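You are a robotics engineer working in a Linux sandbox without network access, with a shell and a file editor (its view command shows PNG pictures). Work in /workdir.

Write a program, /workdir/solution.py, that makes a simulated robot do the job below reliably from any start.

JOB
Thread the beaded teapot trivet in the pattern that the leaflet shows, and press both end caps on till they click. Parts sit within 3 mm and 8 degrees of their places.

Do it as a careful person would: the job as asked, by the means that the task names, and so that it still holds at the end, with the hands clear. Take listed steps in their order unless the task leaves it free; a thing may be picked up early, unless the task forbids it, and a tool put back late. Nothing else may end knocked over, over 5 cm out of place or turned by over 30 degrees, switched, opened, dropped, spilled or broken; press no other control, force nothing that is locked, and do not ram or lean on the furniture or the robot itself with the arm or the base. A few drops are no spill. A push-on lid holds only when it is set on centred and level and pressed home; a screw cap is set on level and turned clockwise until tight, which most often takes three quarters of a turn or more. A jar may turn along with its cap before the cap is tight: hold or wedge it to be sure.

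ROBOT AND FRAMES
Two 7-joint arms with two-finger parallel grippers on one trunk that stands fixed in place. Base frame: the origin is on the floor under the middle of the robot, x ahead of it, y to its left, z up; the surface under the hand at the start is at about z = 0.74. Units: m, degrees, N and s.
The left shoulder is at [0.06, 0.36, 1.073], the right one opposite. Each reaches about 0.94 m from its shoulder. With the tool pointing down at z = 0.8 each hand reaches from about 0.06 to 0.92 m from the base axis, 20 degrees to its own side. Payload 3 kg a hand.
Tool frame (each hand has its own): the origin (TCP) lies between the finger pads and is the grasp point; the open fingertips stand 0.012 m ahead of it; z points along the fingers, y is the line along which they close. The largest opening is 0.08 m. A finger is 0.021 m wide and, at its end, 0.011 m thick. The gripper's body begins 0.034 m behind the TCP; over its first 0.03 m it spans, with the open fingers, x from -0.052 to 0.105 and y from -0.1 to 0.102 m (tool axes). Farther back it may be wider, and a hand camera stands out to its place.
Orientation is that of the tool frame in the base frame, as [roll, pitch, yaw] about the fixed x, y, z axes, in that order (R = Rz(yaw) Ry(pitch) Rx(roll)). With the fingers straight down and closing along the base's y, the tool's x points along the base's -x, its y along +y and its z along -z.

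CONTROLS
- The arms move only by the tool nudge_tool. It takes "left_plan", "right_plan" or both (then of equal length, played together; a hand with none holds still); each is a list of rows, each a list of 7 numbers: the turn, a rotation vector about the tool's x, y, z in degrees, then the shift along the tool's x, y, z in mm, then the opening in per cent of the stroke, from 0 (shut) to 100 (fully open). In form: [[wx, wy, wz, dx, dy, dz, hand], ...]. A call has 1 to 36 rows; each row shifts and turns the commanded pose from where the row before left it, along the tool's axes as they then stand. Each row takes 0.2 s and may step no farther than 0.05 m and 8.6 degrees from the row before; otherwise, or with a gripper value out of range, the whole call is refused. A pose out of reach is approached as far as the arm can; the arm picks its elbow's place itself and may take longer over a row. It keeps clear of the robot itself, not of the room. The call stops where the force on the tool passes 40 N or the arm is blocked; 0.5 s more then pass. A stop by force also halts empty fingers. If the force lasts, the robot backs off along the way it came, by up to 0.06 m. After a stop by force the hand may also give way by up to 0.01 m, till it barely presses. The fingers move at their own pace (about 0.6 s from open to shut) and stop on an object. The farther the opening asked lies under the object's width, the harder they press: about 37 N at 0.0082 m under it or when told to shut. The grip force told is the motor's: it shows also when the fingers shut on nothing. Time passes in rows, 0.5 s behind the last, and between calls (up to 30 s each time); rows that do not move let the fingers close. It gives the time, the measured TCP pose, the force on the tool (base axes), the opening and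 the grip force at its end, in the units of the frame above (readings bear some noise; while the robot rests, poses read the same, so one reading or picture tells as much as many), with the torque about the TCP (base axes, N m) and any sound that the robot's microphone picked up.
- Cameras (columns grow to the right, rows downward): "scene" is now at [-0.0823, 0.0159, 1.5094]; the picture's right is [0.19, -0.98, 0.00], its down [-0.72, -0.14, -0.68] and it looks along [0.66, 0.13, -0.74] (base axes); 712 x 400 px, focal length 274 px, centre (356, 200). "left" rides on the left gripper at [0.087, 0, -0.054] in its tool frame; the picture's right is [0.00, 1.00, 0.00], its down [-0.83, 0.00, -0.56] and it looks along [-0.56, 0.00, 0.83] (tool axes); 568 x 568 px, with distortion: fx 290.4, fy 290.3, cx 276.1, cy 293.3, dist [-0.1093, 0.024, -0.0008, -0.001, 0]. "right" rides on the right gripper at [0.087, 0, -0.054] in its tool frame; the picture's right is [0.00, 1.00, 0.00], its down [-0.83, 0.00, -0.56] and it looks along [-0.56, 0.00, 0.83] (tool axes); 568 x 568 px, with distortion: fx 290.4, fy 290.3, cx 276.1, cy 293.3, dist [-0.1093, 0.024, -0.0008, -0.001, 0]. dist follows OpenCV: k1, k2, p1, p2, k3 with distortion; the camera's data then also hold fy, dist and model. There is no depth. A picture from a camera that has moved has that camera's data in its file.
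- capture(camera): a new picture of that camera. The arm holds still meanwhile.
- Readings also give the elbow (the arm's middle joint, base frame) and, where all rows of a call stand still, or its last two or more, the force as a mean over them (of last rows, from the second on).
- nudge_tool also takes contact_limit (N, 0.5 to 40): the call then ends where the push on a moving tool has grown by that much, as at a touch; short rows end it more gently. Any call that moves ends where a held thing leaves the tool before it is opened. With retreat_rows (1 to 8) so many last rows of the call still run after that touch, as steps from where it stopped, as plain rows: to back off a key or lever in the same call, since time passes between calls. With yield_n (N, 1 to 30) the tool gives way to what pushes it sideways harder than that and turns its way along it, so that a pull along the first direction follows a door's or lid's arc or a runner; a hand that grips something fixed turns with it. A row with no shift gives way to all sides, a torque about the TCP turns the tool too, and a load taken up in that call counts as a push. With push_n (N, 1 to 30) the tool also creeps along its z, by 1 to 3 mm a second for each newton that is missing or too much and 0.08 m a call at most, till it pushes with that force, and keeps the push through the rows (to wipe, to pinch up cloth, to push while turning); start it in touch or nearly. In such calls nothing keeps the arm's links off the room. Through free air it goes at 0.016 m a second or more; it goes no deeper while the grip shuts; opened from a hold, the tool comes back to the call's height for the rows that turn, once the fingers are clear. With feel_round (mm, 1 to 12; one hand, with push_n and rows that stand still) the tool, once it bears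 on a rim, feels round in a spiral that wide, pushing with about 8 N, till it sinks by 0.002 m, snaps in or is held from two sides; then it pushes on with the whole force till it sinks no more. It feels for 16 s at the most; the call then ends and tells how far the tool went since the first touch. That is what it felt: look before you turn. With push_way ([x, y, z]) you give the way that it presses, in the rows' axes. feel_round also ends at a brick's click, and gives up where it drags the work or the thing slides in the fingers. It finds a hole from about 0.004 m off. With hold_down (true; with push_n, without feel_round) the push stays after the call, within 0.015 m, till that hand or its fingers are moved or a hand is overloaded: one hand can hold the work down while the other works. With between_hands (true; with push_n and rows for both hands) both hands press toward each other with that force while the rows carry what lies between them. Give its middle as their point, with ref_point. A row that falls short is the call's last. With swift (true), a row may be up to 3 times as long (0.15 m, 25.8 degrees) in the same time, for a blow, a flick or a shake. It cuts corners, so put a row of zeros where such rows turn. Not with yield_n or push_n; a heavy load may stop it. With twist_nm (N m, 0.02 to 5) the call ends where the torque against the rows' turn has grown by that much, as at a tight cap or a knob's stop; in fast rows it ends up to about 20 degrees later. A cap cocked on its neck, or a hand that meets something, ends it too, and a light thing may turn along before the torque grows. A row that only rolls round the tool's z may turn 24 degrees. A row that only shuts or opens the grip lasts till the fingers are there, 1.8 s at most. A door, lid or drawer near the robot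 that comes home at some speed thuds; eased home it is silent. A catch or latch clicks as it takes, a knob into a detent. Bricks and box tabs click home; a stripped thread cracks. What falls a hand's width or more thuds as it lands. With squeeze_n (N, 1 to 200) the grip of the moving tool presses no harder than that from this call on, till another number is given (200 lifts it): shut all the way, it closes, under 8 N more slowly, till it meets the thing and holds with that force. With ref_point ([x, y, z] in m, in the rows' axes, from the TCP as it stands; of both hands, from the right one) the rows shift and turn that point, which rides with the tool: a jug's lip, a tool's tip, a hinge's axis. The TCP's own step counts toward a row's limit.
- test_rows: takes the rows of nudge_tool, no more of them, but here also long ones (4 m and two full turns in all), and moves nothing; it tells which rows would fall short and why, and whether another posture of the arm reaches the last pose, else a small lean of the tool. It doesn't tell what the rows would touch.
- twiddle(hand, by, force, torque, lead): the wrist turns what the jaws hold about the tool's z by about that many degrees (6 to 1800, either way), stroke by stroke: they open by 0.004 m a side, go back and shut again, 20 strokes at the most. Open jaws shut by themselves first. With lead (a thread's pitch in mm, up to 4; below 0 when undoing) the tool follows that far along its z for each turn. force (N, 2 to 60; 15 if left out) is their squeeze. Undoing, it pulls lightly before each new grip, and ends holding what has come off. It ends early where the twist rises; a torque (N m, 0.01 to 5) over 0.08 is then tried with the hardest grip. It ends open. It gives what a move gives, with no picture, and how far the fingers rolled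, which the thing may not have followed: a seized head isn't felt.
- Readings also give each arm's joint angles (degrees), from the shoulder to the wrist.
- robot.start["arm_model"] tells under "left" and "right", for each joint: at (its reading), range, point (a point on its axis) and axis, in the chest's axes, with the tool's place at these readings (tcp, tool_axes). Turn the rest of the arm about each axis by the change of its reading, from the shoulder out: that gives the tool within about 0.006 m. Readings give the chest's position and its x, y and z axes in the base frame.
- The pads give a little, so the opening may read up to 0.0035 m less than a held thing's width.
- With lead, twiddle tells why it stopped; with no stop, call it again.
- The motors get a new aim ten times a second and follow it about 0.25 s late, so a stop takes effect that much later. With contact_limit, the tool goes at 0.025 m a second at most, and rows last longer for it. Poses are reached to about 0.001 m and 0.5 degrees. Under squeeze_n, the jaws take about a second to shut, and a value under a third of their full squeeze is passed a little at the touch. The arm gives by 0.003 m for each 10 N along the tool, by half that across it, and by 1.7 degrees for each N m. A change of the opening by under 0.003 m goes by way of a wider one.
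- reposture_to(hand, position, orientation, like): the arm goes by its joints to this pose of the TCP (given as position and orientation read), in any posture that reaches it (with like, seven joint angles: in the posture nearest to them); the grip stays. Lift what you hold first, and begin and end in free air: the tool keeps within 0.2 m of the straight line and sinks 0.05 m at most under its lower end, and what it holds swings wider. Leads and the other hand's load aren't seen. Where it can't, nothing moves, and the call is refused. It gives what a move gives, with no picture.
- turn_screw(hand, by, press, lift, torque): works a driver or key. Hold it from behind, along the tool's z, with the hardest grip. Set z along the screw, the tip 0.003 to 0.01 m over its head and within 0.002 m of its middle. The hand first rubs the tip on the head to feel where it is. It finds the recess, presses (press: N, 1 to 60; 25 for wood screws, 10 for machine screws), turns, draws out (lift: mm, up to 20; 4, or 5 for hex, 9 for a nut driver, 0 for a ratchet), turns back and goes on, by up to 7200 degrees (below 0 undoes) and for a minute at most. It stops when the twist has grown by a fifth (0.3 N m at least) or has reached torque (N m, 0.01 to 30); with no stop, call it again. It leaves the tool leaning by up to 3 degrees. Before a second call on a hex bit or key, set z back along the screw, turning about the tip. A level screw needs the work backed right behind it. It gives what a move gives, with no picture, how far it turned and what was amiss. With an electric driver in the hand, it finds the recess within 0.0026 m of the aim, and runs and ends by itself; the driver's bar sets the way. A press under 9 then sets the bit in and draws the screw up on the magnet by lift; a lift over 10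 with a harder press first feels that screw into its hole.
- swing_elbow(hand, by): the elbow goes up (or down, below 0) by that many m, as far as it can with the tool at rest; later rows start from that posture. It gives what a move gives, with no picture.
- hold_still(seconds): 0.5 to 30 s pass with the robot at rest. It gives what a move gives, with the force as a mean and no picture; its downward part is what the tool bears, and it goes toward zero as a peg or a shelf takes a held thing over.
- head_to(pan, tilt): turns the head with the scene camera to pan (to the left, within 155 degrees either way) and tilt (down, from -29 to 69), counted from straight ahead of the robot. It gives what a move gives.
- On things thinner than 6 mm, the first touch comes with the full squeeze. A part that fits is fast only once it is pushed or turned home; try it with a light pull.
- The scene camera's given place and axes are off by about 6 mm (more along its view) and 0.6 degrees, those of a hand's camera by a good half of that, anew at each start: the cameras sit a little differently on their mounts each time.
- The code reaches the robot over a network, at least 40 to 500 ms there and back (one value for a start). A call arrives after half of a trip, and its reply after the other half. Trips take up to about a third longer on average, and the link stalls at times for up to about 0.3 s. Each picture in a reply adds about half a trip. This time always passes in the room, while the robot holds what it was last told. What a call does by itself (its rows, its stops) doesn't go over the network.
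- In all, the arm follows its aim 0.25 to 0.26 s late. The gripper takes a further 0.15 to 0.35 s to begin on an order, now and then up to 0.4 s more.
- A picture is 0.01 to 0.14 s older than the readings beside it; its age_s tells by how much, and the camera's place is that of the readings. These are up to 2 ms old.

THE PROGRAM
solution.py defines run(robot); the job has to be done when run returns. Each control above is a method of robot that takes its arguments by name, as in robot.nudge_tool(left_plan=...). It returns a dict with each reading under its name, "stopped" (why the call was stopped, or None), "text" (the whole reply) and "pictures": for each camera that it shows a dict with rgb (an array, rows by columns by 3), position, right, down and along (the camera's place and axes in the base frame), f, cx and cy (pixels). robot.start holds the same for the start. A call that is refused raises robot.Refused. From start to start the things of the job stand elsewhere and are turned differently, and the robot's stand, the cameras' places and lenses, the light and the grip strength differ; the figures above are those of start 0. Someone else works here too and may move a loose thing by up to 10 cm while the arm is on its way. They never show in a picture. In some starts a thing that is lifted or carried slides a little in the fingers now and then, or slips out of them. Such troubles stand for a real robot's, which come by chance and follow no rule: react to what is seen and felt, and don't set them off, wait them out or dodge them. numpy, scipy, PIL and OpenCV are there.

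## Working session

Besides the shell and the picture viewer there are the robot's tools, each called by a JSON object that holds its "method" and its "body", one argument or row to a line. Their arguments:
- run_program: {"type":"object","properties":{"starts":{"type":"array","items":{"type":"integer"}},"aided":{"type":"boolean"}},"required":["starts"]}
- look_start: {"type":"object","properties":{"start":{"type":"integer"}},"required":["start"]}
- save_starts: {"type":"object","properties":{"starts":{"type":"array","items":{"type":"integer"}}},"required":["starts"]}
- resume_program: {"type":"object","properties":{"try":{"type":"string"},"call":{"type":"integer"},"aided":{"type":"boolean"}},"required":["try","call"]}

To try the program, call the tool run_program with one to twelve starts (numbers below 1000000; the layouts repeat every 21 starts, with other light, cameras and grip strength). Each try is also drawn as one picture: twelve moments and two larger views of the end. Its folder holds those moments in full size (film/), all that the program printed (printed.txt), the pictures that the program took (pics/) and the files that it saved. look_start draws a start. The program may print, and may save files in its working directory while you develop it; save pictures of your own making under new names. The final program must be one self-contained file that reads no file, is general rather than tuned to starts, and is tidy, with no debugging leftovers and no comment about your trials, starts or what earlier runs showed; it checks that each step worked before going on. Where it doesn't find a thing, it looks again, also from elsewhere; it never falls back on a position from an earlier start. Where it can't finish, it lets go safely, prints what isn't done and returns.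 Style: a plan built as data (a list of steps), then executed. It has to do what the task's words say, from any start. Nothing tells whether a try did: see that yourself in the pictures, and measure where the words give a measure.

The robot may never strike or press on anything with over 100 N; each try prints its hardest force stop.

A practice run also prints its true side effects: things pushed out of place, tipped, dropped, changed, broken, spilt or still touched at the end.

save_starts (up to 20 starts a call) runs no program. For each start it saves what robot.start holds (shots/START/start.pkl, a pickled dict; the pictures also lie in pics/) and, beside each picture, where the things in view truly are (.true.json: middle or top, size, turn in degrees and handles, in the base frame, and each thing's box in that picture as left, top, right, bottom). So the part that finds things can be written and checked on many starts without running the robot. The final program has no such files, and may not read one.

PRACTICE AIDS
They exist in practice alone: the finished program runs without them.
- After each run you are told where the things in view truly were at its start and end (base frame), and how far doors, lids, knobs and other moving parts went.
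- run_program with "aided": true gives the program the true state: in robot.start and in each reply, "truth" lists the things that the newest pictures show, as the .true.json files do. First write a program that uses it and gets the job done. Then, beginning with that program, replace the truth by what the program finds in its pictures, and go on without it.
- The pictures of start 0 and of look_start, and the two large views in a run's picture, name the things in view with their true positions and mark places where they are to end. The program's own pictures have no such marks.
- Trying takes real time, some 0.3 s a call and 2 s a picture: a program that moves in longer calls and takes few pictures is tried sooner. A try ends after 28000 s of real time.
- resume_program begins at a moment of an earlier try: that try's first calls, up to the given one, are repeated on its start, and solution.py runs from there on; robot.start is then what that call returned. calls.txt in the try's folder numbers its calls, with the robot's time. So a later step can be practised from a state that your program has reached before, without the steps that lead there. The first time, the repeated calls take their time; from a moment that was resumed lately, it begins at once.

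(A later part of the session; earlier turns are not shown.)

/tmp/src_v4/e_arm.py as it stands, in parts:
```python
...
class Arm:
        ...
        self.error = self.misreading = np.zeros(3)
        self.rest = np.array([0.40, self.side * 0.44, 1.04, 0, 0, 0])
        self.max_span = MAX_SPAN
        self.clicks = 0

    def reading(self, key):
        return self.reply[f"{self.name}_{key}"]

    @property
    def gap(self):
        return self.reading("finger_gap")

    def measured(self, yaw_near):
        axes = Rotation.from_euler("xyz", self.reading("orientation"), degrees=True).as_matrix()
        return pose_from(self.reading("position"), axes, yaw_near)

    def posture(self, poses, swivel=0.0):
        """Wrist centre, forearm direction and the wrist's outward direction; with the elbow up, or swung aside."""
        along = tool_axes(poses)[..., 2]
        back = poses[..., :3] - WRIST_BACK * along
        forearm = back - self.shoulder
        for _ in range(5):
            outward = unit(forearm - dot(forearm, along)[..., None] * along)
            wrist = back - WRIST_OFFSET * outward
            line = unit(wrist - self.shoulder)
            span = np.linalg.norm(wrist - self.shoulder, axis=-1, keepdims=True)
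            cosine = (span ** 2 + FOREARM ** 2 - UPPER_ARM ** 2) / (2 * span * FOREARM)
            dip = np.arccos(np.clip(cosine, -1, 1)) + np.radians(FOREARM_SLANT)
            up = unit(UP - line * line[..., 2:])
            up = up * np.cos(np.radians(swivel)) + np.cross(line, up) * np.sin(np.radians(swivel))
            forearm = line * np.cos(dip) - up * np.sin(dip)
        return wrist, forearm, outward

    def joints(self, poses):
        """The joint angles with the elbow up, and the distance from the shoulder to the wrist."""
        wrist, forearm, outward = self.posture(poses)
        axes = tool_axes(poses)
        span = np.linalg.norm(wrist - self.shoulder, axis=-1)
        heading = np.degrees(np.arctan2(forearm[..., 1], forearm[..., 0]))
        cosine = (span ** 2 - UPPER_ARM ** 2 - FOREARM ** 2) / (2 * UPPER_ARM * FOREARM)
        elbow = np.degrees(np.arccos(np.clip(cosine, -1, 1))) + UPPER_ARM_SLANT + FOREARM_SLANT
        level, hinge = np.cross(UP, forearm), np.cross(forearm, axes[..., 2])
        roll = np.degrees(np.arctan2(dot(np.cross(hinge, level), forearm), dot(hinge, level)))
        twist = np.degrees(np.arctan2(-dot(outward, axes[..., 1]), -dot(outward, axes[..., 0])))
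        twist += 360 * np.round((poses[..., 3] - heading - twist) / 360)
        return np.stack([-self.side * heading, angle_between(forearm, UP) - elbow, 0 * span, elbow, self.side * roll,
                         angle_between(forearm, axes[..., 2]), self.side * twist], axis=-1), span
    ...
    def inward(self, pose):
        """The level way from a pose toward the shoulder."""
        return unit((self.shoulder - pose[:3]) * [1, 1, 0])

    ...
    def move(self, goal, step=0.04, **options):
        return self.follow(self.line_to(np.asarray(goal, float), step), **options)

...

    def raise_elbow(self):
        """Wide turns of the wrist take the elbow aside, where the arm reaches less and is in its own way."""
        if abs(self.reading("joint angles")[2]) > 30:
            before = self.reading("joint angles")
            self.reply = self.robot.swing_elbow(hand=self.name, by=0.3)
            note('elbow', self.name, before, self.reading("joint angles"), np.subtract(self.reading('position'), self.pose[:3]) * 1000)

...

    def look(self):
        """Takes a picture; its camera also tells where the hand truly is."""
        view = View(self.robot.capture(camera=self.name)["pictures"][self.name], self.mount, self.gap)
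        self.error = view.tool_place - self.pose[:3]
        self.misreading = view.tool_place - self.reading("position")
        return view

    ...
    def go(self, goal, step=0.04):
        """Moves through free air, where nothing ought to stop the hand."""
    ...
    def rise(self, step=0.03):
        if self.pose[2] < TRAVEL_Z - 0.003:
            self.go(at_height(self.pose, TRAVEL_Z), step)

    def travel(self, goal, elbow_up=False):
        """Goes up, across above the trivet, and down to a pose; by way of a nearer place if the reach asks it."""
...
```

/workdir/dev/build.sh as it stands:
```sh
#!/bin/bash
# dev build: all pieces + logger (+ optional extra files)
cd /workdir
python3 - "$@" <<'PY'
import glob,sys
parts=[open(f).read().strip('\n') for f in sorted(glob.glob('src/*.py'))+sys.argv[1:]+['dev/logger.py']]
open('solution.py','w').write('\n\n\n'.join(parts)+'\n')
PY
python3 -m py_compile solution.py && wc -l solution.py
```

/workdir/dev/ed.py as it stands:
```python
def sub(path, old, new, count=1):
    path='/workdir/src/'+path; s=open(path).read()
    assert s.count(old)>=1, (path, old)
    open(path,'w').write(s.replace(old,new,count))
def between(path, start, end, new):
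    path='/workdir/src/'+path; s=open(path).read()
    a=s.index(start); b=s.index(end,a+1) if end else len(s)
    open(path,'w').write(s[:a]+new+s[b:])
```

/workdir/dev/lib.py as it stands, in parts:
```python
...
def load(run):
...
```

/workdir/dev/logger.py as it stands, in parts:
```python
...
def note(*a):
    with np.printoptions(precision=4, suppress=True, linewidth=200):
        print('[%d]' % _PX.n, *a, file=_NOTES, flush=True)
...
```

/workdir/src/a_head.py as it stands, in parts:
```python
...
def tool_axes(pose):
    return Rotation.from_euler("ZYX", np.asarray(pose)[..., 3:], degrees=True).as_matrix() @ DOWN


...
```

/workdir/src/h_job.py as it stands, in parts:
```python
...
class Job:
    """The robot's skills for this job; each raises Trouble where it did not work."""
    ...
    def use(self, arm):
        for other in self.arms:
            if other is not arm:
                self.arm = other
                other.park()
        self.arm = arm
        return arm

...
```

```bash
cd /workdir && python3 - <<'EOF'
import glob,pickle,numpy as np
for f in sorted(glob.glob('runs/0[23]*/log.pkl')):
    try: d=pickle.load(open(f,'rb'))
    except Exception: continue
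    for h in ('left','right'):
        J=np.array([e['out'][h+'_joint angles'] for e in d['log'] if h+'_joint angles' in e['out']])
        sw=np.array([e['out'][h+'_joint angles'] for e in d['log'] if e['call']=='swing_elbow' and e['kw']['hand']==h]).reshape(-1,7)
        if len(J) and np.abs(J[:,2]).max()>70: print(f[5:18],h,'max|j1|',np.abs(J[:,0]).max(),'max|j3|',np.abs(J[:,2]).max(),'n>70',(np.abs(J[:,2])>70).sum(),'after swing',np.sort(np.abs(sw[:,2]))[-3:])
d=pickle.load(open('runs/031_start31/log.pkl','rb'))
print([ (j['range']) for j in d['start']['arm_model']['left']['joints']] if 'joints' in d['start']['arm_model']['left'] else d['start']['arm_model']['left']['range'])
for e in d['log'][332:350]:
    if 'left_position' in e['out']: print(e['n'],e['call'],e['out']['left_position'],e['out']['left_joint angles'],e['out']['left_elbow'])
EOF
grep -E "^\[3[0-4][0-9]\] (pick|spot|TROUBLE|search|inspected|thread)" runs/031_start31/notes.txt | cut -c1-170
```

```text
021_start7/lo left max|j1| 76.0 max|j3| 70.1 n>70 1 after swing [41.3 42.4 56.4]
022_start19/l right max|j1| 59.6 max|j3| 75.7 n>70 1 after swing [23.1 32.  32. ]
025_start21/l right max|j1| 61.6 max|j3| 72.4 n>70 1 after swing [32.  45.2 46.4]
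025_start37/l left max|j1| 113.6 max|j3| 82.1 n>70 2 after swing [19.6 38.4 80.4]
025_start39/l right max|j1| 48.3 max|j3| 75.9 n>70 1 after swing [23.3 28.7 41. ]
026_start6/lo right max|j1| 55.5 max|j3| 70.2 n>70 1 after swing [18.2]
029_start27/l left max|j1| 79.3 max|j3| 78.4 n>70 1 after swing [35.8 41.7 58.8]
029_start48/l left max|j1| 83.9 max|j3| 76.9 n>70 3 after swing [39.7 46.3 53.4]
031_start24/l left max|j1| 111.6 max|j3| 72.8 n>70 1 after swing [18.7 22.9 30.2]
031_start31/l left max|j1| 163.6 max|j3| 154.0 n>70 131 after swing [141.4 151.2 154. ]
[[-164.0, 164.0], [-99.0, 99.0], [-164.0, 164.0], [6.0, 174.0], [-164.0, 164.0], [-33.0, 179.0], [-209.0, 119.0]]
333 nudge_tool [0.6461, 0.399, 0.8303] [-5.2, 33.6, 1.1, 105.7, 1.2, 55.8, -176.3] [0.3037, 0.3823, 1.2889]
335 nudge_tool [0.6495, 0.3993, 0.8305] [-5.3, 34.1, 1.1, 104.8, 1.1, 56.3, -176.3] [0.306, 0.3795, 1.2875]
336 nudge_tool [0.6501, 0.3989, 0.7676] [-4.4, 41.4, 0.2, 103.2, 1.9, 50.6, -176.8] [0.3271, 0.3799, 1.2553]
337 nudge_tool [0.65, 0.399, 0.7676] [-4.4, 41.4, 0.2, 103.2, 1.9, 50.5, -176.8] [0.3271, 0.3799, 1.2553]
338 nudge_tool [0.48, 0.4271, 0.8029] [82.9, 57.6, -60.3, 151.1, 29.0, 12.8, -91.2] [0.1682, 0.0794, 1.2086]
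339 nudge_tool [0.4835, 0.4275, 0.7794] [79.0, 59.5, -56.0, 148.9, 29.3, 10.7, -89.8] [0.1814, 0.083, 1.1936]
340 nudge_tool [0.4837, 0.4268, 0.7691] [77.8, 60.3, -54.4, 148.1, 29.5, 10.0, -89.0] [0.189, 0.0838, 1.1872]
341 nudge_tool [0.4838, 0.4274, 0.77] [77.7, 60.3, -54.5, 148.1, 29.3, 10.1, -89.2] [0.189, 0.0838, 1.1872]
342 nudge_tool [0.4822, 0.4288, 0.8298] [86.1, 55.5, -65.7, 152.4, 25.8, 15.1, -91.6] [0.1525, 0.0849, 1.2245]
344 nudge_tool [0.4821, 0.4287, 0.9355] [102.3, 54.3, -88.1, 155.1, 21.5, 27.8, -98.7] [0.0871, 0.0924, 1.2524]
345 swing_elbow [0.4824, 0.4295, 0.9358] [121.1, 10.9, -118.2, 151.3, -56.4, 42.9, -44.1] [0.1101, 0.3036, 1.3907]
346 nudge_tool [0.4823, 0.426, 0.9361] [128.6, 10.2, -136.4, 149.7, 11.5, 38.5, -107.5] [0.1082, 0.3238, 1.3934]
347 swing_elbow [0.4825, 0.4258, 0.9362] [128.7, 10.3, -136.4, 149.7, 11.5, 38.4, -107.5] [0.1074, 0.3298, 1.3943]
348 nudge_tool [0.4825, 0.4261, 0.8267] [127.2, -13.7, -140.7, 149.9, -24.3, 21.2, -81.6] [0.1875, 0.439, 1.3636]
350 nudge_tool [0.4825, 0.4251, 0.827] [127.3, -13.7, -140.6, 150.0, -24.3, 21.3, -81.6] [0.1875, 0.439, 1.3636]
[315] inspected green bead [0.6485 0.3997 0.7641] [0.9811 0.0311 0.1908] 79.00176498463975 5.333333333333334
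[320] pick green bead [0.531  0.4819 0.7628] left [  0.531    0.4819   0.7658 -90.       0.       0.    ] 0.038400000000000004 0.0 0.06 err [-3.8605 -1.5406  0.4161]
[327] thread 10 25.3 None [0.3, -0.1, 0.1]
[334] pick green bead [0.6478 0.3996 0.764 ] left [   0.6487    0.3998    0.767  -171.3576  -15.4916    0.3354] 0.038400000000000004 0.0 0.06 err [-4.1599 -0.1575  2.4395
[337] spot [  0.4826   0.4281   0.7695 -90.      44.       7.    ] 1.41
[349] pick green bead [0.482  0.4253 0.7624] left [  0.482    0.4253   0.7654 -90.       0.       0.    ] 0.038400000000000004 0.0 0.06 err [-0.3187  1.2737 -0.3756]
```

```bash
cd /workdir && python3 - <<'EOF'
exec(open('dev/ed.py').read())
between('e_arm.py','    def raise_elbow(self):','    def look(self):','''    @property
    def elbow_swing(self):
        return abs(self.reading("joint angles")[2])

    def raise_elbow(self):
        """Wide turns of the wrist take the elbow aside, where the arm reaches less and is in its own way."""
        if self.elbow_swing > 30:
            self.reply = self.robot.swing_elbow(hand=self.name, by=0.3)
            note('elbow', self.name, self.reading("joint angles"))
        if self.elbow_swing > 70:
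            self.untwist()

    def untwist(self):
        """Turns back an upper arm that has gone right round: high up, where it stands upright and the hand stays put."""
        self.rise()
        pose = self.pose
        self.move([*(self.shoulder - 0.52 * self.inward(pose))[:2], 1.05, pose[3], 0, 0])
        if self.pose[2] > 1.0:
            self.centre_elbow()
        self.go(pose)

    def centre_elbow(self):
        """Brings the elbow right to the top, where it is known how near the wrist comes to things."""
        if self.elbow_swing > 4 and (self.elbow_swing <= 70 or self.pose[2] > 1.0):
            orientation = Rotation.from_matrix(tool_axes(self.pose)).as_euler("xyz", degrees=True)
            with suppress(self.robot.Refused):
                self.reply = self.robot.reposture_to(hand=self.name, position=self.pose[:3].tolist(), orientation=orientation.tolist(),
                                                     like=self.joints(self.pose)[0].tolist())
            note('centred', self.name, self.reading("joint angles"), np.subtract(self.reading('position'), self.pose[:3]) * 1000)

''')
EOF
cat > dev/x/twist.py <<'EOF'
def make_plan(job, _plan=make_plan):
    def twist():
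        for arm in job.arms:
            job.use(arm); s = arm.side
            arm.travel(np.array([0.65, 0.399 * s, 0.935, -171 * s, -15, 0]))
            arm.go(np.array([0.65, 0.399 * s, 0.84, -171 * s, -15, 0]))
            arm.go(np.array([0.4826, 0.4281 * s, 0.83, -90 * s, 44, 7 * s]), 0.015)
            print(arm.name, arm.joints(arm.pose)[0].round(), arm.reading('joint angles'))
            arm.travel(np.array([0.48, 0.425 * s, 0.85, -90 * s, 0, 0]))
            print(arm.name, arm.reading('joint angles'))
            arm.travel(np.array([0.6655, -0.0178 * s, 0.9455, -76 * s, 0, 0]))
            print(arm.name, arm.reading('joint angles'))
    return _plan(job)[:1] + [('twist', twist, ())]
EOF
dev/build.sh dev/x/twist.py
```

```text
2270 solution.py
```

{"method": "run_program", "body": {
  "starts": [31]
}}

```text
start 31: the program ran to its end; ended at 82 s after 27 calls; force stops 0; side effects: none; picture: runs/032_start31/film.png
truly, at the start (base frame, m): large red bead middle [0.673, 0.04, 0.763], turned -94.0 degrees; large cream bead middle [0.796, -0.004, 0.763], turned 4.0 degrees; large cream bead middle [0.561, 0.146, 0.763], turned 7.0 degrees; large red bead middle [0.779, 0.221, 0.763], turned -110.0 degrees; large black bead middle [0.483, -0.001, 0.763], turned 31.0 degrees; large green bead middle [0.831, 0.295, 0.752], turned 77.0 degrees; large green bead middle [0.685, -0.02, 0.763], turned 85.0 degrees; large black bead middle [0.57, -0.273, 0.763], turned 160.0 degrees; large black bead middle [0.734, 0.219, 0.763], turned 96.0 degrees; large green bead middle [0.532, 0.481, 0.763], turned 135.0 degrees; large green bead middle [0.465, 0.355, 0.763], turned 113.0 degrees; large black bead middle [0.473, 0.432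, 0.763], turned -89.0 degrees; large red bead middle [0.543, -0.219, 0.763], turned 121.0 degrees; large cream bead middle [0.711, 0.284, 0.763], turned -20.0 degrees; large cream bead middle [0.765, 0.179, 0.763], turned -171.0 degrees; large red bead middle [0.461, -0.105, 0.763], turned 148.0 degrees
truly, at the end (base frame, m): large red bead middle [0.673, 0.04, 0.763], turned -94.0 degrees; large cream bead middle [0.796, -0.004, 0.763], turned 4.0 degrees; large cream bead middle [0.561, 0.146, 0.763], turned 7.0 degrees; large red bead middle [0.779, 0.221, 0.763], turned -110.0 degrees; large black bead middle [0.483, -0.001, 0.763], turned 31.0 degrees; large green bead middle [0.831, 0.295, 0.752], turned 77.0 degrees; large green bead middle [0.685, -0.02, 0.763], turned 85.0 degrees; large black bead middle [0.57, -0.273, 0.763], turned 160.0 degrees; large black bead middle [0.734, 0.219, 0.763], turned 96.0 degrees; large green bead middle [0.532, 0.481, 0.763], turned 135.0 degrees; large green bead middle [0.465, 0.355, 0.763], turned 113.0 degrees; large black bead middle [0.473, 0.432, 0.763], turned -89.0 degrees; large red bead middle [0.543, -0.219, 0.763], turned 121.0 degrees; large cream bead middle [0.711, 0.284, 0.763], turned -20.0 degrees; large cream bead middle [0.765, 0.179, 0.763], turned -171.0 degrees; large red bead middle [0.461, -0.105, 0.763], turned 148.0 degrees
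left [  2.  13.   0. 146. -77.  45. -22.] [81.6, 46.6, -68.5, 153.2, -5.6, 13.4, -69.1]
left [-3.1, 5.6, -5.4, 151.8, 1.6, 22.7, -99.9]
left [24.1, 36.7, 10.2, 84.5, -7.4, 59.4, -40.2]
right [  2.  13.   0. 146. -77.  45. -22.] [88.4, 60.6, -65.3, 150.9, 39.1, 18.7, -101.3]
right [4.4, 5.7, -12.6, 152.0, 3.3, 22.3, -101.0]
right [28.1, 36.5, 4.9, 84.5, -3.3, 59.0, -42.6]
The trivet is threaded and both end caps are on.
calls 27 pics 0 real s 41 cpu 1
```

```bash
cd /workdir && cat runs/032_start31/notes.txt | cut -c1-200; cat > dev/x/fake_ease.py <<'EOF'
_heights = Job.bar_heights
_FAKED = {}
def _fake(self, step):
    real = _heights(self, step)
    n = _FAKED[step] = _FAKED.get(step, 0) + 1
    if real is not None and real.max() < 0.004 and n <= 2:
        return np.array([0.0, 0.011]) if n == 1 else np.array([0.011, 0.0])
    return real
Job.bar_heights = _fake
EOF
dev/build.sh dev/x/fake_ease.py
```

```text
[6] elbow left [122.2, 10.2, -118.9, 151.1, -56.4, 43.7, -43.9]
[8] centred left [-7.3, -3.2, -1.8, 125.6, -0.1, 57.9, -99.1] [ 0.4229  0.1717 -0.5   ]
[19] elbow right [120.8, 10.4, -117.6, 151.0, -56.0, 43.5, -44.3]
[21] centred right [1.1, -3.4, -10.2, 125.8, -0.4, 57.6, -99.0] [ 0.1229  0.4283 -0.2   ]
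2266 solution.py
```

{"method": "run_program", "body": {
  "starts": [43,52,45,36,32,40,47,44]
}}

```text
start 43: the program ran to its end; ended at 1334 s after 583 calls; force stops 0; side effects: none; picture: runs/033_start43/film.png
truly, at the start (base frame, m): large red bead middle [0.781, -0.02, 0.763], turned 13.0 degrees; large cream bead middle [0.557, -0.092, 0.763], turned -4.0 degrees; large cream bead middle [0.689, 0.006, 0.763], turned 106.0 degrees; large red bead middle [0.657, 0.475, 0.763], turned 93.0 degrees; large black bead middle [0.702, -0.053, 0.763], turned -63.0 degrees; large green bead middle [0.731, 0.357, 0.763], turned 81.0 degrees; large green bead middle [0.562, -0.202, 0.763], turned -157.0 degrees; large black bead middle [0.647, 0.08, 0.763], turned 21.0 degrees; large black bead middle [0.615, 0.189, 0.763], turned 117.0 degrees; large green bead middle [0.605, 0.514, 0.763], turned -118.0 degrees; large green bead middle [0.599, 0.307, 0.763], turned 116.0 degrees; large black bead middle [0.721, 0.508, 0.763], turned -28.0 degrees; large red bead middle [0.682, -0.204, 0.763], turned -149.0 degrees; large cream bead middle [0.888, 0.354, 0.763], turned -176.0 degrees; large cream bead middle [0.753, 0.424, 0.763], turned -12.0 degrees; large red bead middle [0.775, -0.107, 0.763], turned 124.0 degrees
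truly, at the end (base frame, m): large red bead middle [0.704, 0.208, 0.779], turned 48.0 degrees; large cream bead middle [0.705, 0.136, 0.854], turned -3.0 degrees; large cream bead middle [0.706, 0.172, 0.779], turned 136.0 degrees; large red bead middle [0.704, 0.101, 0.779], turned 92.0 degrees; large black bead middle [0.705, 0.21, 0.833], turned -3.0 degrees; large green bead middle [0.704, 0.173, 0.801], turned 75.0 degrees; large green bead middle [0.705, 0.138, 0.833], turned -156.0 degrees; large black bead middle [0.705, 0.209, 0.801], turned 40.0 degrees; large black bead middle [0.706, 0.101, 0.801], turned 56.0 degrees; large green bead middle [0.705, 0.173, 0.833], turned -117.0 degrees; large green bead middle [0.705, 0.137, 0.801], turned 155.0 degrees; large black bead middle [0.705, 0.102, 0.833], turned -28.0 degrees; large red bead middle [0.705, 0.101, 0.854], turned -149.0 degrees; large cream bead middle [0.705, 0.137, 0.779], turned 162.0 degrees; large cream bead middle [0.705, 0.173, 0.854], turned -12.0 degrees; large red bead middle [0.705, 0.208, 0.854], turned 126.0 degrees
T 4 the fingers did not close on the black bead
The trivet is threaded and both end caps are on.
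calls 583 pics 127 real s 1308 cpu 131

start 52: the program ran to its end; ended at 721 s after 261 calls; force stops 0; side effects: none; picture: runs/033_start52/film.png
truly, at the start (base frame, m): large red bead middle [0.673, 0.04, 0.763], turned -94.0 degrees; large cream bead middle [0.796, -0.004, 0.763], turned 4.0 degrees; large cream bead middle [0.561, 0.146, 0.763], turned 7.0 degrees; large red bead middle [0.779, 0.221, 0.763], turned -110.0 degrees; large black bead middle [0.483, -0.001, 0.763], turned 31.0 degrees; large green bead middle [0.831, 0.295, 0.752], turned 77.0 degrees; large green bead middle [0.685, -0.02, 0.763], turned 85.0 degrees; large black bead middle [0.57, -0.273, 0.763], turned 160.0 degrees; large black bead middle [0.734, 0.219, 0.763], turned 96.0 degrees; large green bead middle [0.532, 0.481, 0.763], turned 135.0 degrees; large green bead middle [0.465, 0.355, 0.763], turned 113.0 degrees; large black bead middle [0.473, 0.432, 0.763], turned -89.0 degrees; large red bead middle [0.543, -0.219, 0.763], turned 121.0 degrees; large cream bead middle [0.711, 0.284, 0.763], turned -20.0 degrees; large cream bead middle [0.765, 0.179, 0.763], turned -171.0 degrees; large red bead middle [0.461, -0.105, 0.763], turned 148.0 degrees
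truly, at the end (base frame, m): large red bead middle [0.673, 0.04, 0.763], turned -94.0 degrees; large cream bead middle [0.724, -0.107, 0.763], turned -1.0 degrees; large cream bead middle [0.544, 0.237, 0.763], turned 7.0 degrees; large black bead middle [0.483, -0.001, 0.763], turned 31.0 degrees; large green bead middle [0.685, -0.02, 0.763], turned 85.0 degrees; large black bead middle [0.57, -0.273, 0.763], turned 160.0 degrees; large green bead middle [0.532, 0.481, 0.763], turned 135.0 degrees; large green bead middle [0.465, 0.355, 0.763], turned 113.0 degrees; large black bead middle [0.473, 0.432, 0.763], turned -89.0 degrees; large red bead middle [0.543, -0.219, 0.763], turned 121.0 degrees; large cream bead middle [0.765, 0.179, 0.763], turned -171.0 degrees; large red bead middle [0.461, -0.105, 0.763], turned 148.0 degrees; thin pale bar middle [0.49, 0.125, 0.757], turned 83.0 degrees; thick dark bar middle [0.67, 0.337, 0.76], turned -9.0 degrees; wooden end cap middle [0.863, 0.113, 0.749], turned 83.0 degrees; wooden end cap middle [0.694, -0.064, 0.761], turned -123.0 degrees
T 0 the fingers met something on the way to the green bead
T 0 the fingers met something on the way to the end cap
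T 0 the fingers met something on the way to the end cap
T 0 the fingers met something on the way to the end cap
T 0 the fingers met something on the way to the end cap
T 0 the fingers did not close on the end cap
T 0 the fingers did not close on the end cap
T 0 the fingers did not close on the end cap
Not done: could not make room round the rods, nor any later step: the fingers did not close on the end cap.
calls 261 pics 52 real s 686 cpu 134

start 45: the program ran to its end; ended at 1869 s after 722 calls; force stops 0; side effects: none; picture: runs/033_start45/film.png
truly, at the start (base frame, m): large red bead middle [0.656, -0.187, 0.763], turned 65.0 degrees; large cream bead middle [0.679, -0.323, 0.763], turned 42.0 degrees; large cream bead middle [0.749, -0.234, 0.763], turned 28.0 degrees; large red bead middle [0.787, 0.206, 0.763], turned -103.0 degrees; large black bead middle [0.839, -0.214, 0.763], turned 75.0 degrees; large green bead middle [0.665, 0.329, 0.763], turned 107.0 degrees; large green bead middle [0.65, -0.27, 0.763], turned 21.0 degrees; large black bead middle [0.531, -0.27, 0.763], turned -180.0 degrees; large black bead middle [0.562, 0.315, 0.763], turned -16.0 degrees; large green bead middle [0.715, 0.301, 0.763], turned -52.0 degrees; large green bead middle [0.659, 0.38, 0.763], turned -89.0 degrees; large black bead middle [0.786, 0.11, 0.763], turned 12.0 degrees; large red bead middle [0.764, -0.28, 0.763], turned -106.0 degrees; large cream bead middle [0.512, 0.278, 0.763], turned -116.0 degrees; large cream bead middle [0.697, 0.094, 0.763], turned -30.0 degrees; large red bead middle [0.536, -0.196, 0.763], turned 150.0 degrees
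truly, at the end (base frame, m): large red bead middle [0.655, 0.059, 0.779], turned 66.0 degrees; large cream bead middle [0.655, -0.014, 0.854], turned 44.0 degrees; large cream bead middle [0.655, 0.023, 0.779], turned 29.0 degrees; large red bead middle [0.656, -0.049, 0.854], turned 13.0 degrees; large black bead middle [0.655, 0.059, 0.833], turned 115.0 degrees; large green bead middle [0.654, -0.013, 0.801], turned 124.0 degrees; large green bead middle [0.655, 0.023, 0.833], turned 62.0 degrees; large black bead middle [0.655, -0.049, 0.833], turned 8.0 degrees; large black bead middle [0.656, -0.049, 0.801], turned -15.0 degrees; large green bead middle [0.656, 0.023, 0.801], turned -52.0 degrees; large green bead middle [0.655, -0.012, 0.833], turned -125.0 degrees; large black bead middle [0.655, 0.059, 0.801], turned 16.0 degrees; large red bead middle [0.655, 0.06, 0.854], turned -106.0 degrees; large cream bead middle [0.656, 0.024, 0.854], turned -115.0 degrees; large cream bead middle [0.655, -0.013, 0.779], turned 7.0 degrees; large red bead middle [0.655, -0.048, 0.779], turned 150.0 degrees
T 0 the thin pale bar slipped out
T 11 the green bead slipped out
T 12 the black bead slipped out
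T 16 the red bead slipped out
T 16 the red bead slipped out
T 16 the red bead slipped out
The trivet is threaded and both end caps are on.
calls 722 pics 151 real s 1890 cpu 250

start 36: the program ran to its end; ended at 1047 s after 450 calls; force stops 0; side effects: none; picture: runs/033_start36/film.png
truly, at the start (base frame, m): large red bead middle [0.579, 0.171, 0.763], turned -135.0 degrees; large cream bead middle [0.538, -0.007, 0.763], turned 65.0 degrees; large cream bead middle [0.665, 0.047, 0.763], turned 128.0 degrees; large red bead middle [0.575, 0.262, 0.763], turned -3.0 degrees; large black bead middle [0.529, -0.123, 0.763], turned -90.0 degrees; large green bead middle [0.632, 0.474, 0.763], turned 89.0 degrees; large green bead middle [0.566, -0.166, 0.763], turned -172.0 degrees; large black bead middle [0.54, 0.087, 0.763], turned -180.0 degrees; large black bead middle [0.678, 0.422, 0.763], turned 150.0 degrees; large green bead middle [0.572, 0.457, 0.763], turned 80.0 degrees; large green bead middle [0.582, 0.218, 0.763], turned -26.0 degrees; large black bead middle [0.618, 0.363, 0.763], turned 135.0 degrees; large red bead middle [0.861, -0.025, 0.763], turned -51.0 degrees; large cream bead middle [0.68, 0.479, 0.763], turned 67.0 degrees; large cream bead middle [0.77, 0.43, 0.763], turned -29.0 degrees; large red bead middle [0.64, -0.14, 0.763], turned -92.0 degrees
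truly, at the end (base frame, m): large red bead middle [0.655, 0.208, 0.854], turned 135.0 degrees; large cream bead middle [0.655, 0.136, 0.779], turned 17.0 degrees; large cream bead middle [0.655, 0.172, 0.779], turned 131.0 degrees; large red bead middle [0.656, 0.101, 0.779], turned -19.0 degrees; large black bead middle [0.655, 0.1, 0.833], turned -119.0 degrees; large green bead middle [0.655, 0.137, 0.833], turned 120.0 degrees; large green bead middle [0.655, 0.172, 0.833], turned -172.0 degrees; large black bead middle [0.655, 0.208, 0.801], turned -178.0 degrees; large black bead middle [0.655, 0.208, 0.833], turned 149.0 degrees; large green bead middle [0.655, 0.136, 0.801], turned 80.0 degrees; large green bead middle [0.655, 0.172, 0.801], turned -75.0 degrees; large black bead middle [0.654, 0.101, 0.801], turned 135.0 degrees; large red bead middle [0.655, 0.208, 0.779], turned -49.0 degrees; large cream bead middle [0.654, 0.136, 0.854], turned 68.0 degrees; large cream bead middle [0.655, 0.172, 0.854], turned -34.0 degrees; large red bead middle [0.655, 0.101, 0.854], turned -111.0 degrees
The trivet is threaded and both end caps are on.
calls 450 pics 104 real s 1030 cpu 87

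start 32: the program ran to its end; ended at 1288 s after 531 calls; force stops 0; side effects: none; picture: runs/033_start32/film.png
truly, at the start (base frame, m): large red bead middle [0.721, -0.064, 0.763], turned -151.0 degrees; large cream bead middle [0.521, -0.185, 0.763], turned -155.0 degrees; large cream bead middle [0.794, -0.013, 0.763], turned 119.0 degrees; large red bead middle [0.639, 0.285, 0.763], turned -21.0 degrees; large black bead middle [0.643, -0.068, 0.763], turned -15.0 degrees; large green bead middle [0.721, 0.201, 0.763], turned 114.0 degrees; large green bead middle [0.73, -0.02, 0.763], turned 170.0 degrees; large black bead middle [0.774, -0.169, 0.763], turned 53.0 degrees; large black bead middle [0.818, 0.226, 0.763], turned -92.0 degrees; large green bead middle [0.588, 0.418, 0.763], turned -96.0 degrees; large green bead middle [0.734, 0.287, 0.763], turned 38.0 degrees; large black bead middle [0.796, 0.299, 0.763], turned 22.0 degrees; large red bead middle [0.569, -0.29, 0.763], turned 180.0 degrees; large cream bead middle [0.877, 0.204, 0.752], turned 22.0 degrees; large cream bead middle [0.826, 0.132, 0.763], turned 169.0 degrees; large red bead middle [0.649, -0.276, 0.763], turned 139.0 degrees
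truly, at the end (base frame, m): large red bead middle [0.655, 0.11, 0.779], turned -150.0 degrees; large cream bead middle [0.655, 0.073, 0.854], turned -154.0 degrees; large cream bead middle [0.655, 0.074, 0.779], turned 53.0 degrees; large red bead middle [0.655, 0.002, 0.779], turned 30.0 degrees; large black bead middle [0.656, 0.109, 0.801], turned -26.0 degrees; large green bead middle [0.655, 0.073, 0.801], turned 114.0 degrees; large green bead middle [0.655, 0.037, 0.801], turned -108.0 degrees; large black bead middle [0.655, 0.001, 0.833], turned 50.0 degrees; large black bead middle [0.655, 0.002, 0.801], turned -91.0 degrees; large green bead middle [0.654, 0.037, 0.833], turned -92.0 degrees; large green bead middle [0.655, 0.073, 0.833], turned 37.0 degrees; large black bead middle [0.656, 0.109, 0.833], turned 22.0 degrees; large red bead middle [0.655, 0.0, 0.854], turned -180.0 degrees; large cream bead middle [0.654, 0.037, 0.854], turned 66.0 degrees; large cream bead middle [0.655, 0.037, 0.779], turned 168.0 degrees; large red bead middle [0.655, 0.109, 0.854], turned 139.0 degrees
The trivet is threaded and both end caps are on.
calls 531 pics 119 real s 1222 cpu 119

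start 40: the program ran to its end; ended at 1312 s after 536 calls; force stops 0; side effects: none; picture: runs/033_start40/film.png
truly, at the start (base frame, m): large red bead middle [0.678, -0.053, 0.763], turned 34.0 degrees; large cream bead middle [0.52, -0.31, 0.763], turned 70.0 degrees; large cream bead middle [0.724, -0.228, 0.763], turned -96.0 degrees; large red bead middle [0.533, 0.417, 0.763], turned 109.0 degrees; large black bead middle [0.667, -0.289, 0.763], turned -60.0 degrees; large green bead middle [0.635, 0.268, 0.763], turned -141.0 degrees; large green bead middle [0.832, -0.054, 0.763], turned -15.0 degrees; large black bead middle [0.678, -0.136, 0.763], turned -147.0 degrees; large black bead middle [0.836, 0.152, 0.763], turned -37.0 degrees; large green bead middle [0.623, 0.378, 0.763], turned 97.0 degrees; large green bead middle [0.806, 0.199, 0.763], turned -10.0 degrees; large black bead middle [0.731, 0.337, 0.763], turned -67.0 degrees; large red bead middle [0.769, -0.043, 0.763], turned -84.0 degrees; large cream bead middle [0.738, 0.125, 0.763], turned 48.0 degrees; large cream bead middle [0.819, 0.091, 0.763], turned 96.0 degrees; large red bead middle [0.513, -0.167, 0.763], turned -125.0 degrees
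truly, at the end (base frame, m): large red bead middle [0.655, 0.109, 0.779], turned 35.0 degrees; large cream bead middle [0.655, 0.037, 0.854], turned 70.0 degrees; large cream bead middle [0.656, 0.072, 0.854], turned -91.0 degrees; large red bead middle [0.655, 0.001, 0.854], turned 110.0 degrees; large black bead middle [0.654, 0.001, 0.833], turned -60.0 degrees; large green bead middle [0.655, 0.037, 0.833], turned -171.0 degrees; large green bead middle [0.655, 0.073, 0.833], turned -1.0 degrees; large black bead middle [0.655, 0.109, 0.833], turned -150.0 degrees; large black bead middle [0.656, 0.109, 0.801], turned -15.0 degrees; large green bead middle [0.655, 0.037, 0.801], turned 96.0 degrees; large green bead middle [0.655, 0.072, 0.801], turned -9.0 degrees; large black bead middle [0.655, 0.001, 0.801], turned -67.0 degrees; large red bead middle [0.655, 0.109, 0.854], turned -104.0 degrees; large cream bead middle [0.656, 0.037, 0.779], turned 88.0 degrees; large cream bead middle [0.655, 0.072, 0.779], turned 123.0 degrees; large red bead middle [0.655, 0.001, 0.779], turned -126.0 degrees
The trivet is threaded and both end caps are on.
calls 536 pics 118 real s 1237 cpu 155

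start 47: the program ran to its end; ended at 1298 s after 540 calls; force stops 0; side effects: none; picture: runs/033_start47/film.png
truly, at the start (base frame, m): large red bead middle [0.814, -0.015, 0.763], turned -112.0 degrees; large cream bead middle [0.722, 0.051, 0.763], turned -137.0 degrees; large cream bead middle [0.753, -0.113, 0.763], turned -161.0 degrees; large red bead middle [0.736, 0.468, 0.763], turned 94.0 degrees; large black bead middle [0.508, -0.02, 0.763], turned -75.0 degrees; large green bead middle [0.608, 0.529, 0.763], turned 92.0 degrees; large green bead middle [0.671, -0.174, 0.763], turned -99.0 degrees; large black bead middle [0.67, -0.125, 0.763], turned -142.0 degrees; large black bead middle [0.526, 0.17, 0.763], turned 31.0 degrees; large green bead middle [0.823, 0.267, 0.763], turned -91.0 degrees; large green bead middle [0.519, 0.512, 0.763], turned -165.0 degrees; large black bead middle [0.535, 0.317, 0.763], turned -111.0 degrees; large red bead middle [0.602, -0.18, 0.763], turned -76.0 degrees; large cream bead middle [0.817, 0.322, 0.763], turned -33.0 degrees; large cream bead middle [0.612, 0.141, 0.763], turned -134.0 degrees; large red bead middle [0.627, -0.103, 0.763], turned -93.0 degrees
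truly, at the end (base frame, m): large red bead middle [0.655, 0.208, 0.779], turned -105.0 degrees; large cream bead middle [0.655, 0.172, 0.779], turned -148.0 degrees; large cream bead middle [0.656, 0.136, 0.854], turned -162.0 degrees; large red bead middle [0.655, 0.209, 0.854], turned 93.0 degrees; large black bead middle [0.655, 0.102, 0.801], turned -78.0 degrees; large green bead middle [0.655, 0.136, 0.801], turned 98.0 degrees; large green bead middle [0.655, 0.137, 0.833], turned -99.0 degrees; large black bead middle [0.655, 0.102, 0.833], turned -143.0 degrees; large black bead middle [0.655, 0.208, 0.801], turned 30.0 degrees; large green bead middle [0.654, 0.173, 0.801], turned -90.0 degrees; large green bead middle [0.655, 0.172, 0.833], turned -166.0 degrees; large black bead middle [0.655, 0.209, 0.833], turned -71.0 degrees; large red bead middle [0.656, 0.101, 0.854], turned -76.0 degrees; large cream bead middle [0.656, 0.173, 0.854], turned -32.0 degrees; large cream bead middle [0.656, 0.137, 0.779], turned -135.0 degrees; large red bead middle [0.656, 0.101, 0.779], turned -105.0 degrees
The trivet is threaded and both end caps are on.
calls 540 pics 119 real s 1256 cpu 118

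start 44: the program ran to its end; ended at 1342 s after 540 calls; force stops 0; side effects: none; picture: runs/033_start44/film.png
truly, at the start (base frame, m): large red bead middle [0.577, -0.172, 0.763], turned -63.0 degrees; large cream bead middle [0.527, 0.092, 0.763], turned -89.0 degrees; large cream bead middle [0.756, 0.025, 0.763], turned 140.0 degrees; large red bead middle [0.728, 0.422, 0.763], turned 23.0 degrees; large black bead middle [0.689, -0.174, 0.763], turned -160.0 degrees; large green bead middle [0.789, 0.423, 0.763], turned -15.0 degrees; large green bead middle [0.721, -0.125, 0.763], turned -18.0 degrees; large black bead middle [0.558, -0.086, 0.763], turned 84.0 degrees; large black bead middle [0.662, 0.485, 0.763], turned 16.0 degrees; large green bead middle [0.668, 0.315, 0.763], turned 85.0 degrees; large green bead middle [0.702, 0.223, 0.763], turned 125.0 degrees; large black bead middle [0.65, 0.271, 0.763], turned -25.0 degrees; large red bead middle [0.795, -0.07, 0.763], turned 93.0 degrees; large cream bead middle [0.528, 0.336, 0.763], turned -96.0 degrees; large cream bead middle [0.735, 0.279, 0.763], turned 157.0 degrees; large red bead middle [0.61, -0.09, 0.763], turned -83.0 degrees
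truly, at the end (base frame, m): large red bead middle [0.655, 0.208, 0.854], turned -65.0 degrees; large cream bead middle [0.654, 0.138, 0.779], turned -89.0 degrees; large cream bead middle [0.655, 0.173, 0.854], turned 146.0 degrees; large red bead middle [0.655, 0.209, 0.779], turned 23.0 degrees; large black bead middle [0.655, 0.102, 0.833], turned -160.0 degrees; large green bead middle [0.655, 0.173, 0.833], turned -15.0 degrees; large green bead middle [0.656, 0.137, 0.833], turned -16.0 degrees; large black bead middle [0.655, 0.102, 0.801], turned 84.0 degrees; large black bead middle [0.656, 0.21, 0.833], turned 15.0 degrees; large green bead middle [0.655, 0.174, 0.801], turned 135.0 degrees; large green bead middle [0.655, 0.137, 0.801], turned 127.0 degrees; large black bead middle [0.655, 0.21, 0.801], turned 6.0 degrees; large red bead middle [0.655, 0.101, 0.854], turned 90.0 degrees; large cream bead middle [0.656, 0.138, 0.854], turned -107.0 degrees; large cream bead middle [0.654, 0.173, 0.779], turned 171.0 degrees; large red bead middle [0.655, 0.102, 0.779], turned -43.0 degrees
The trivet is threaded and both end caps are on.
calls 540 pics 119 real s 1283 cpu 114
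```

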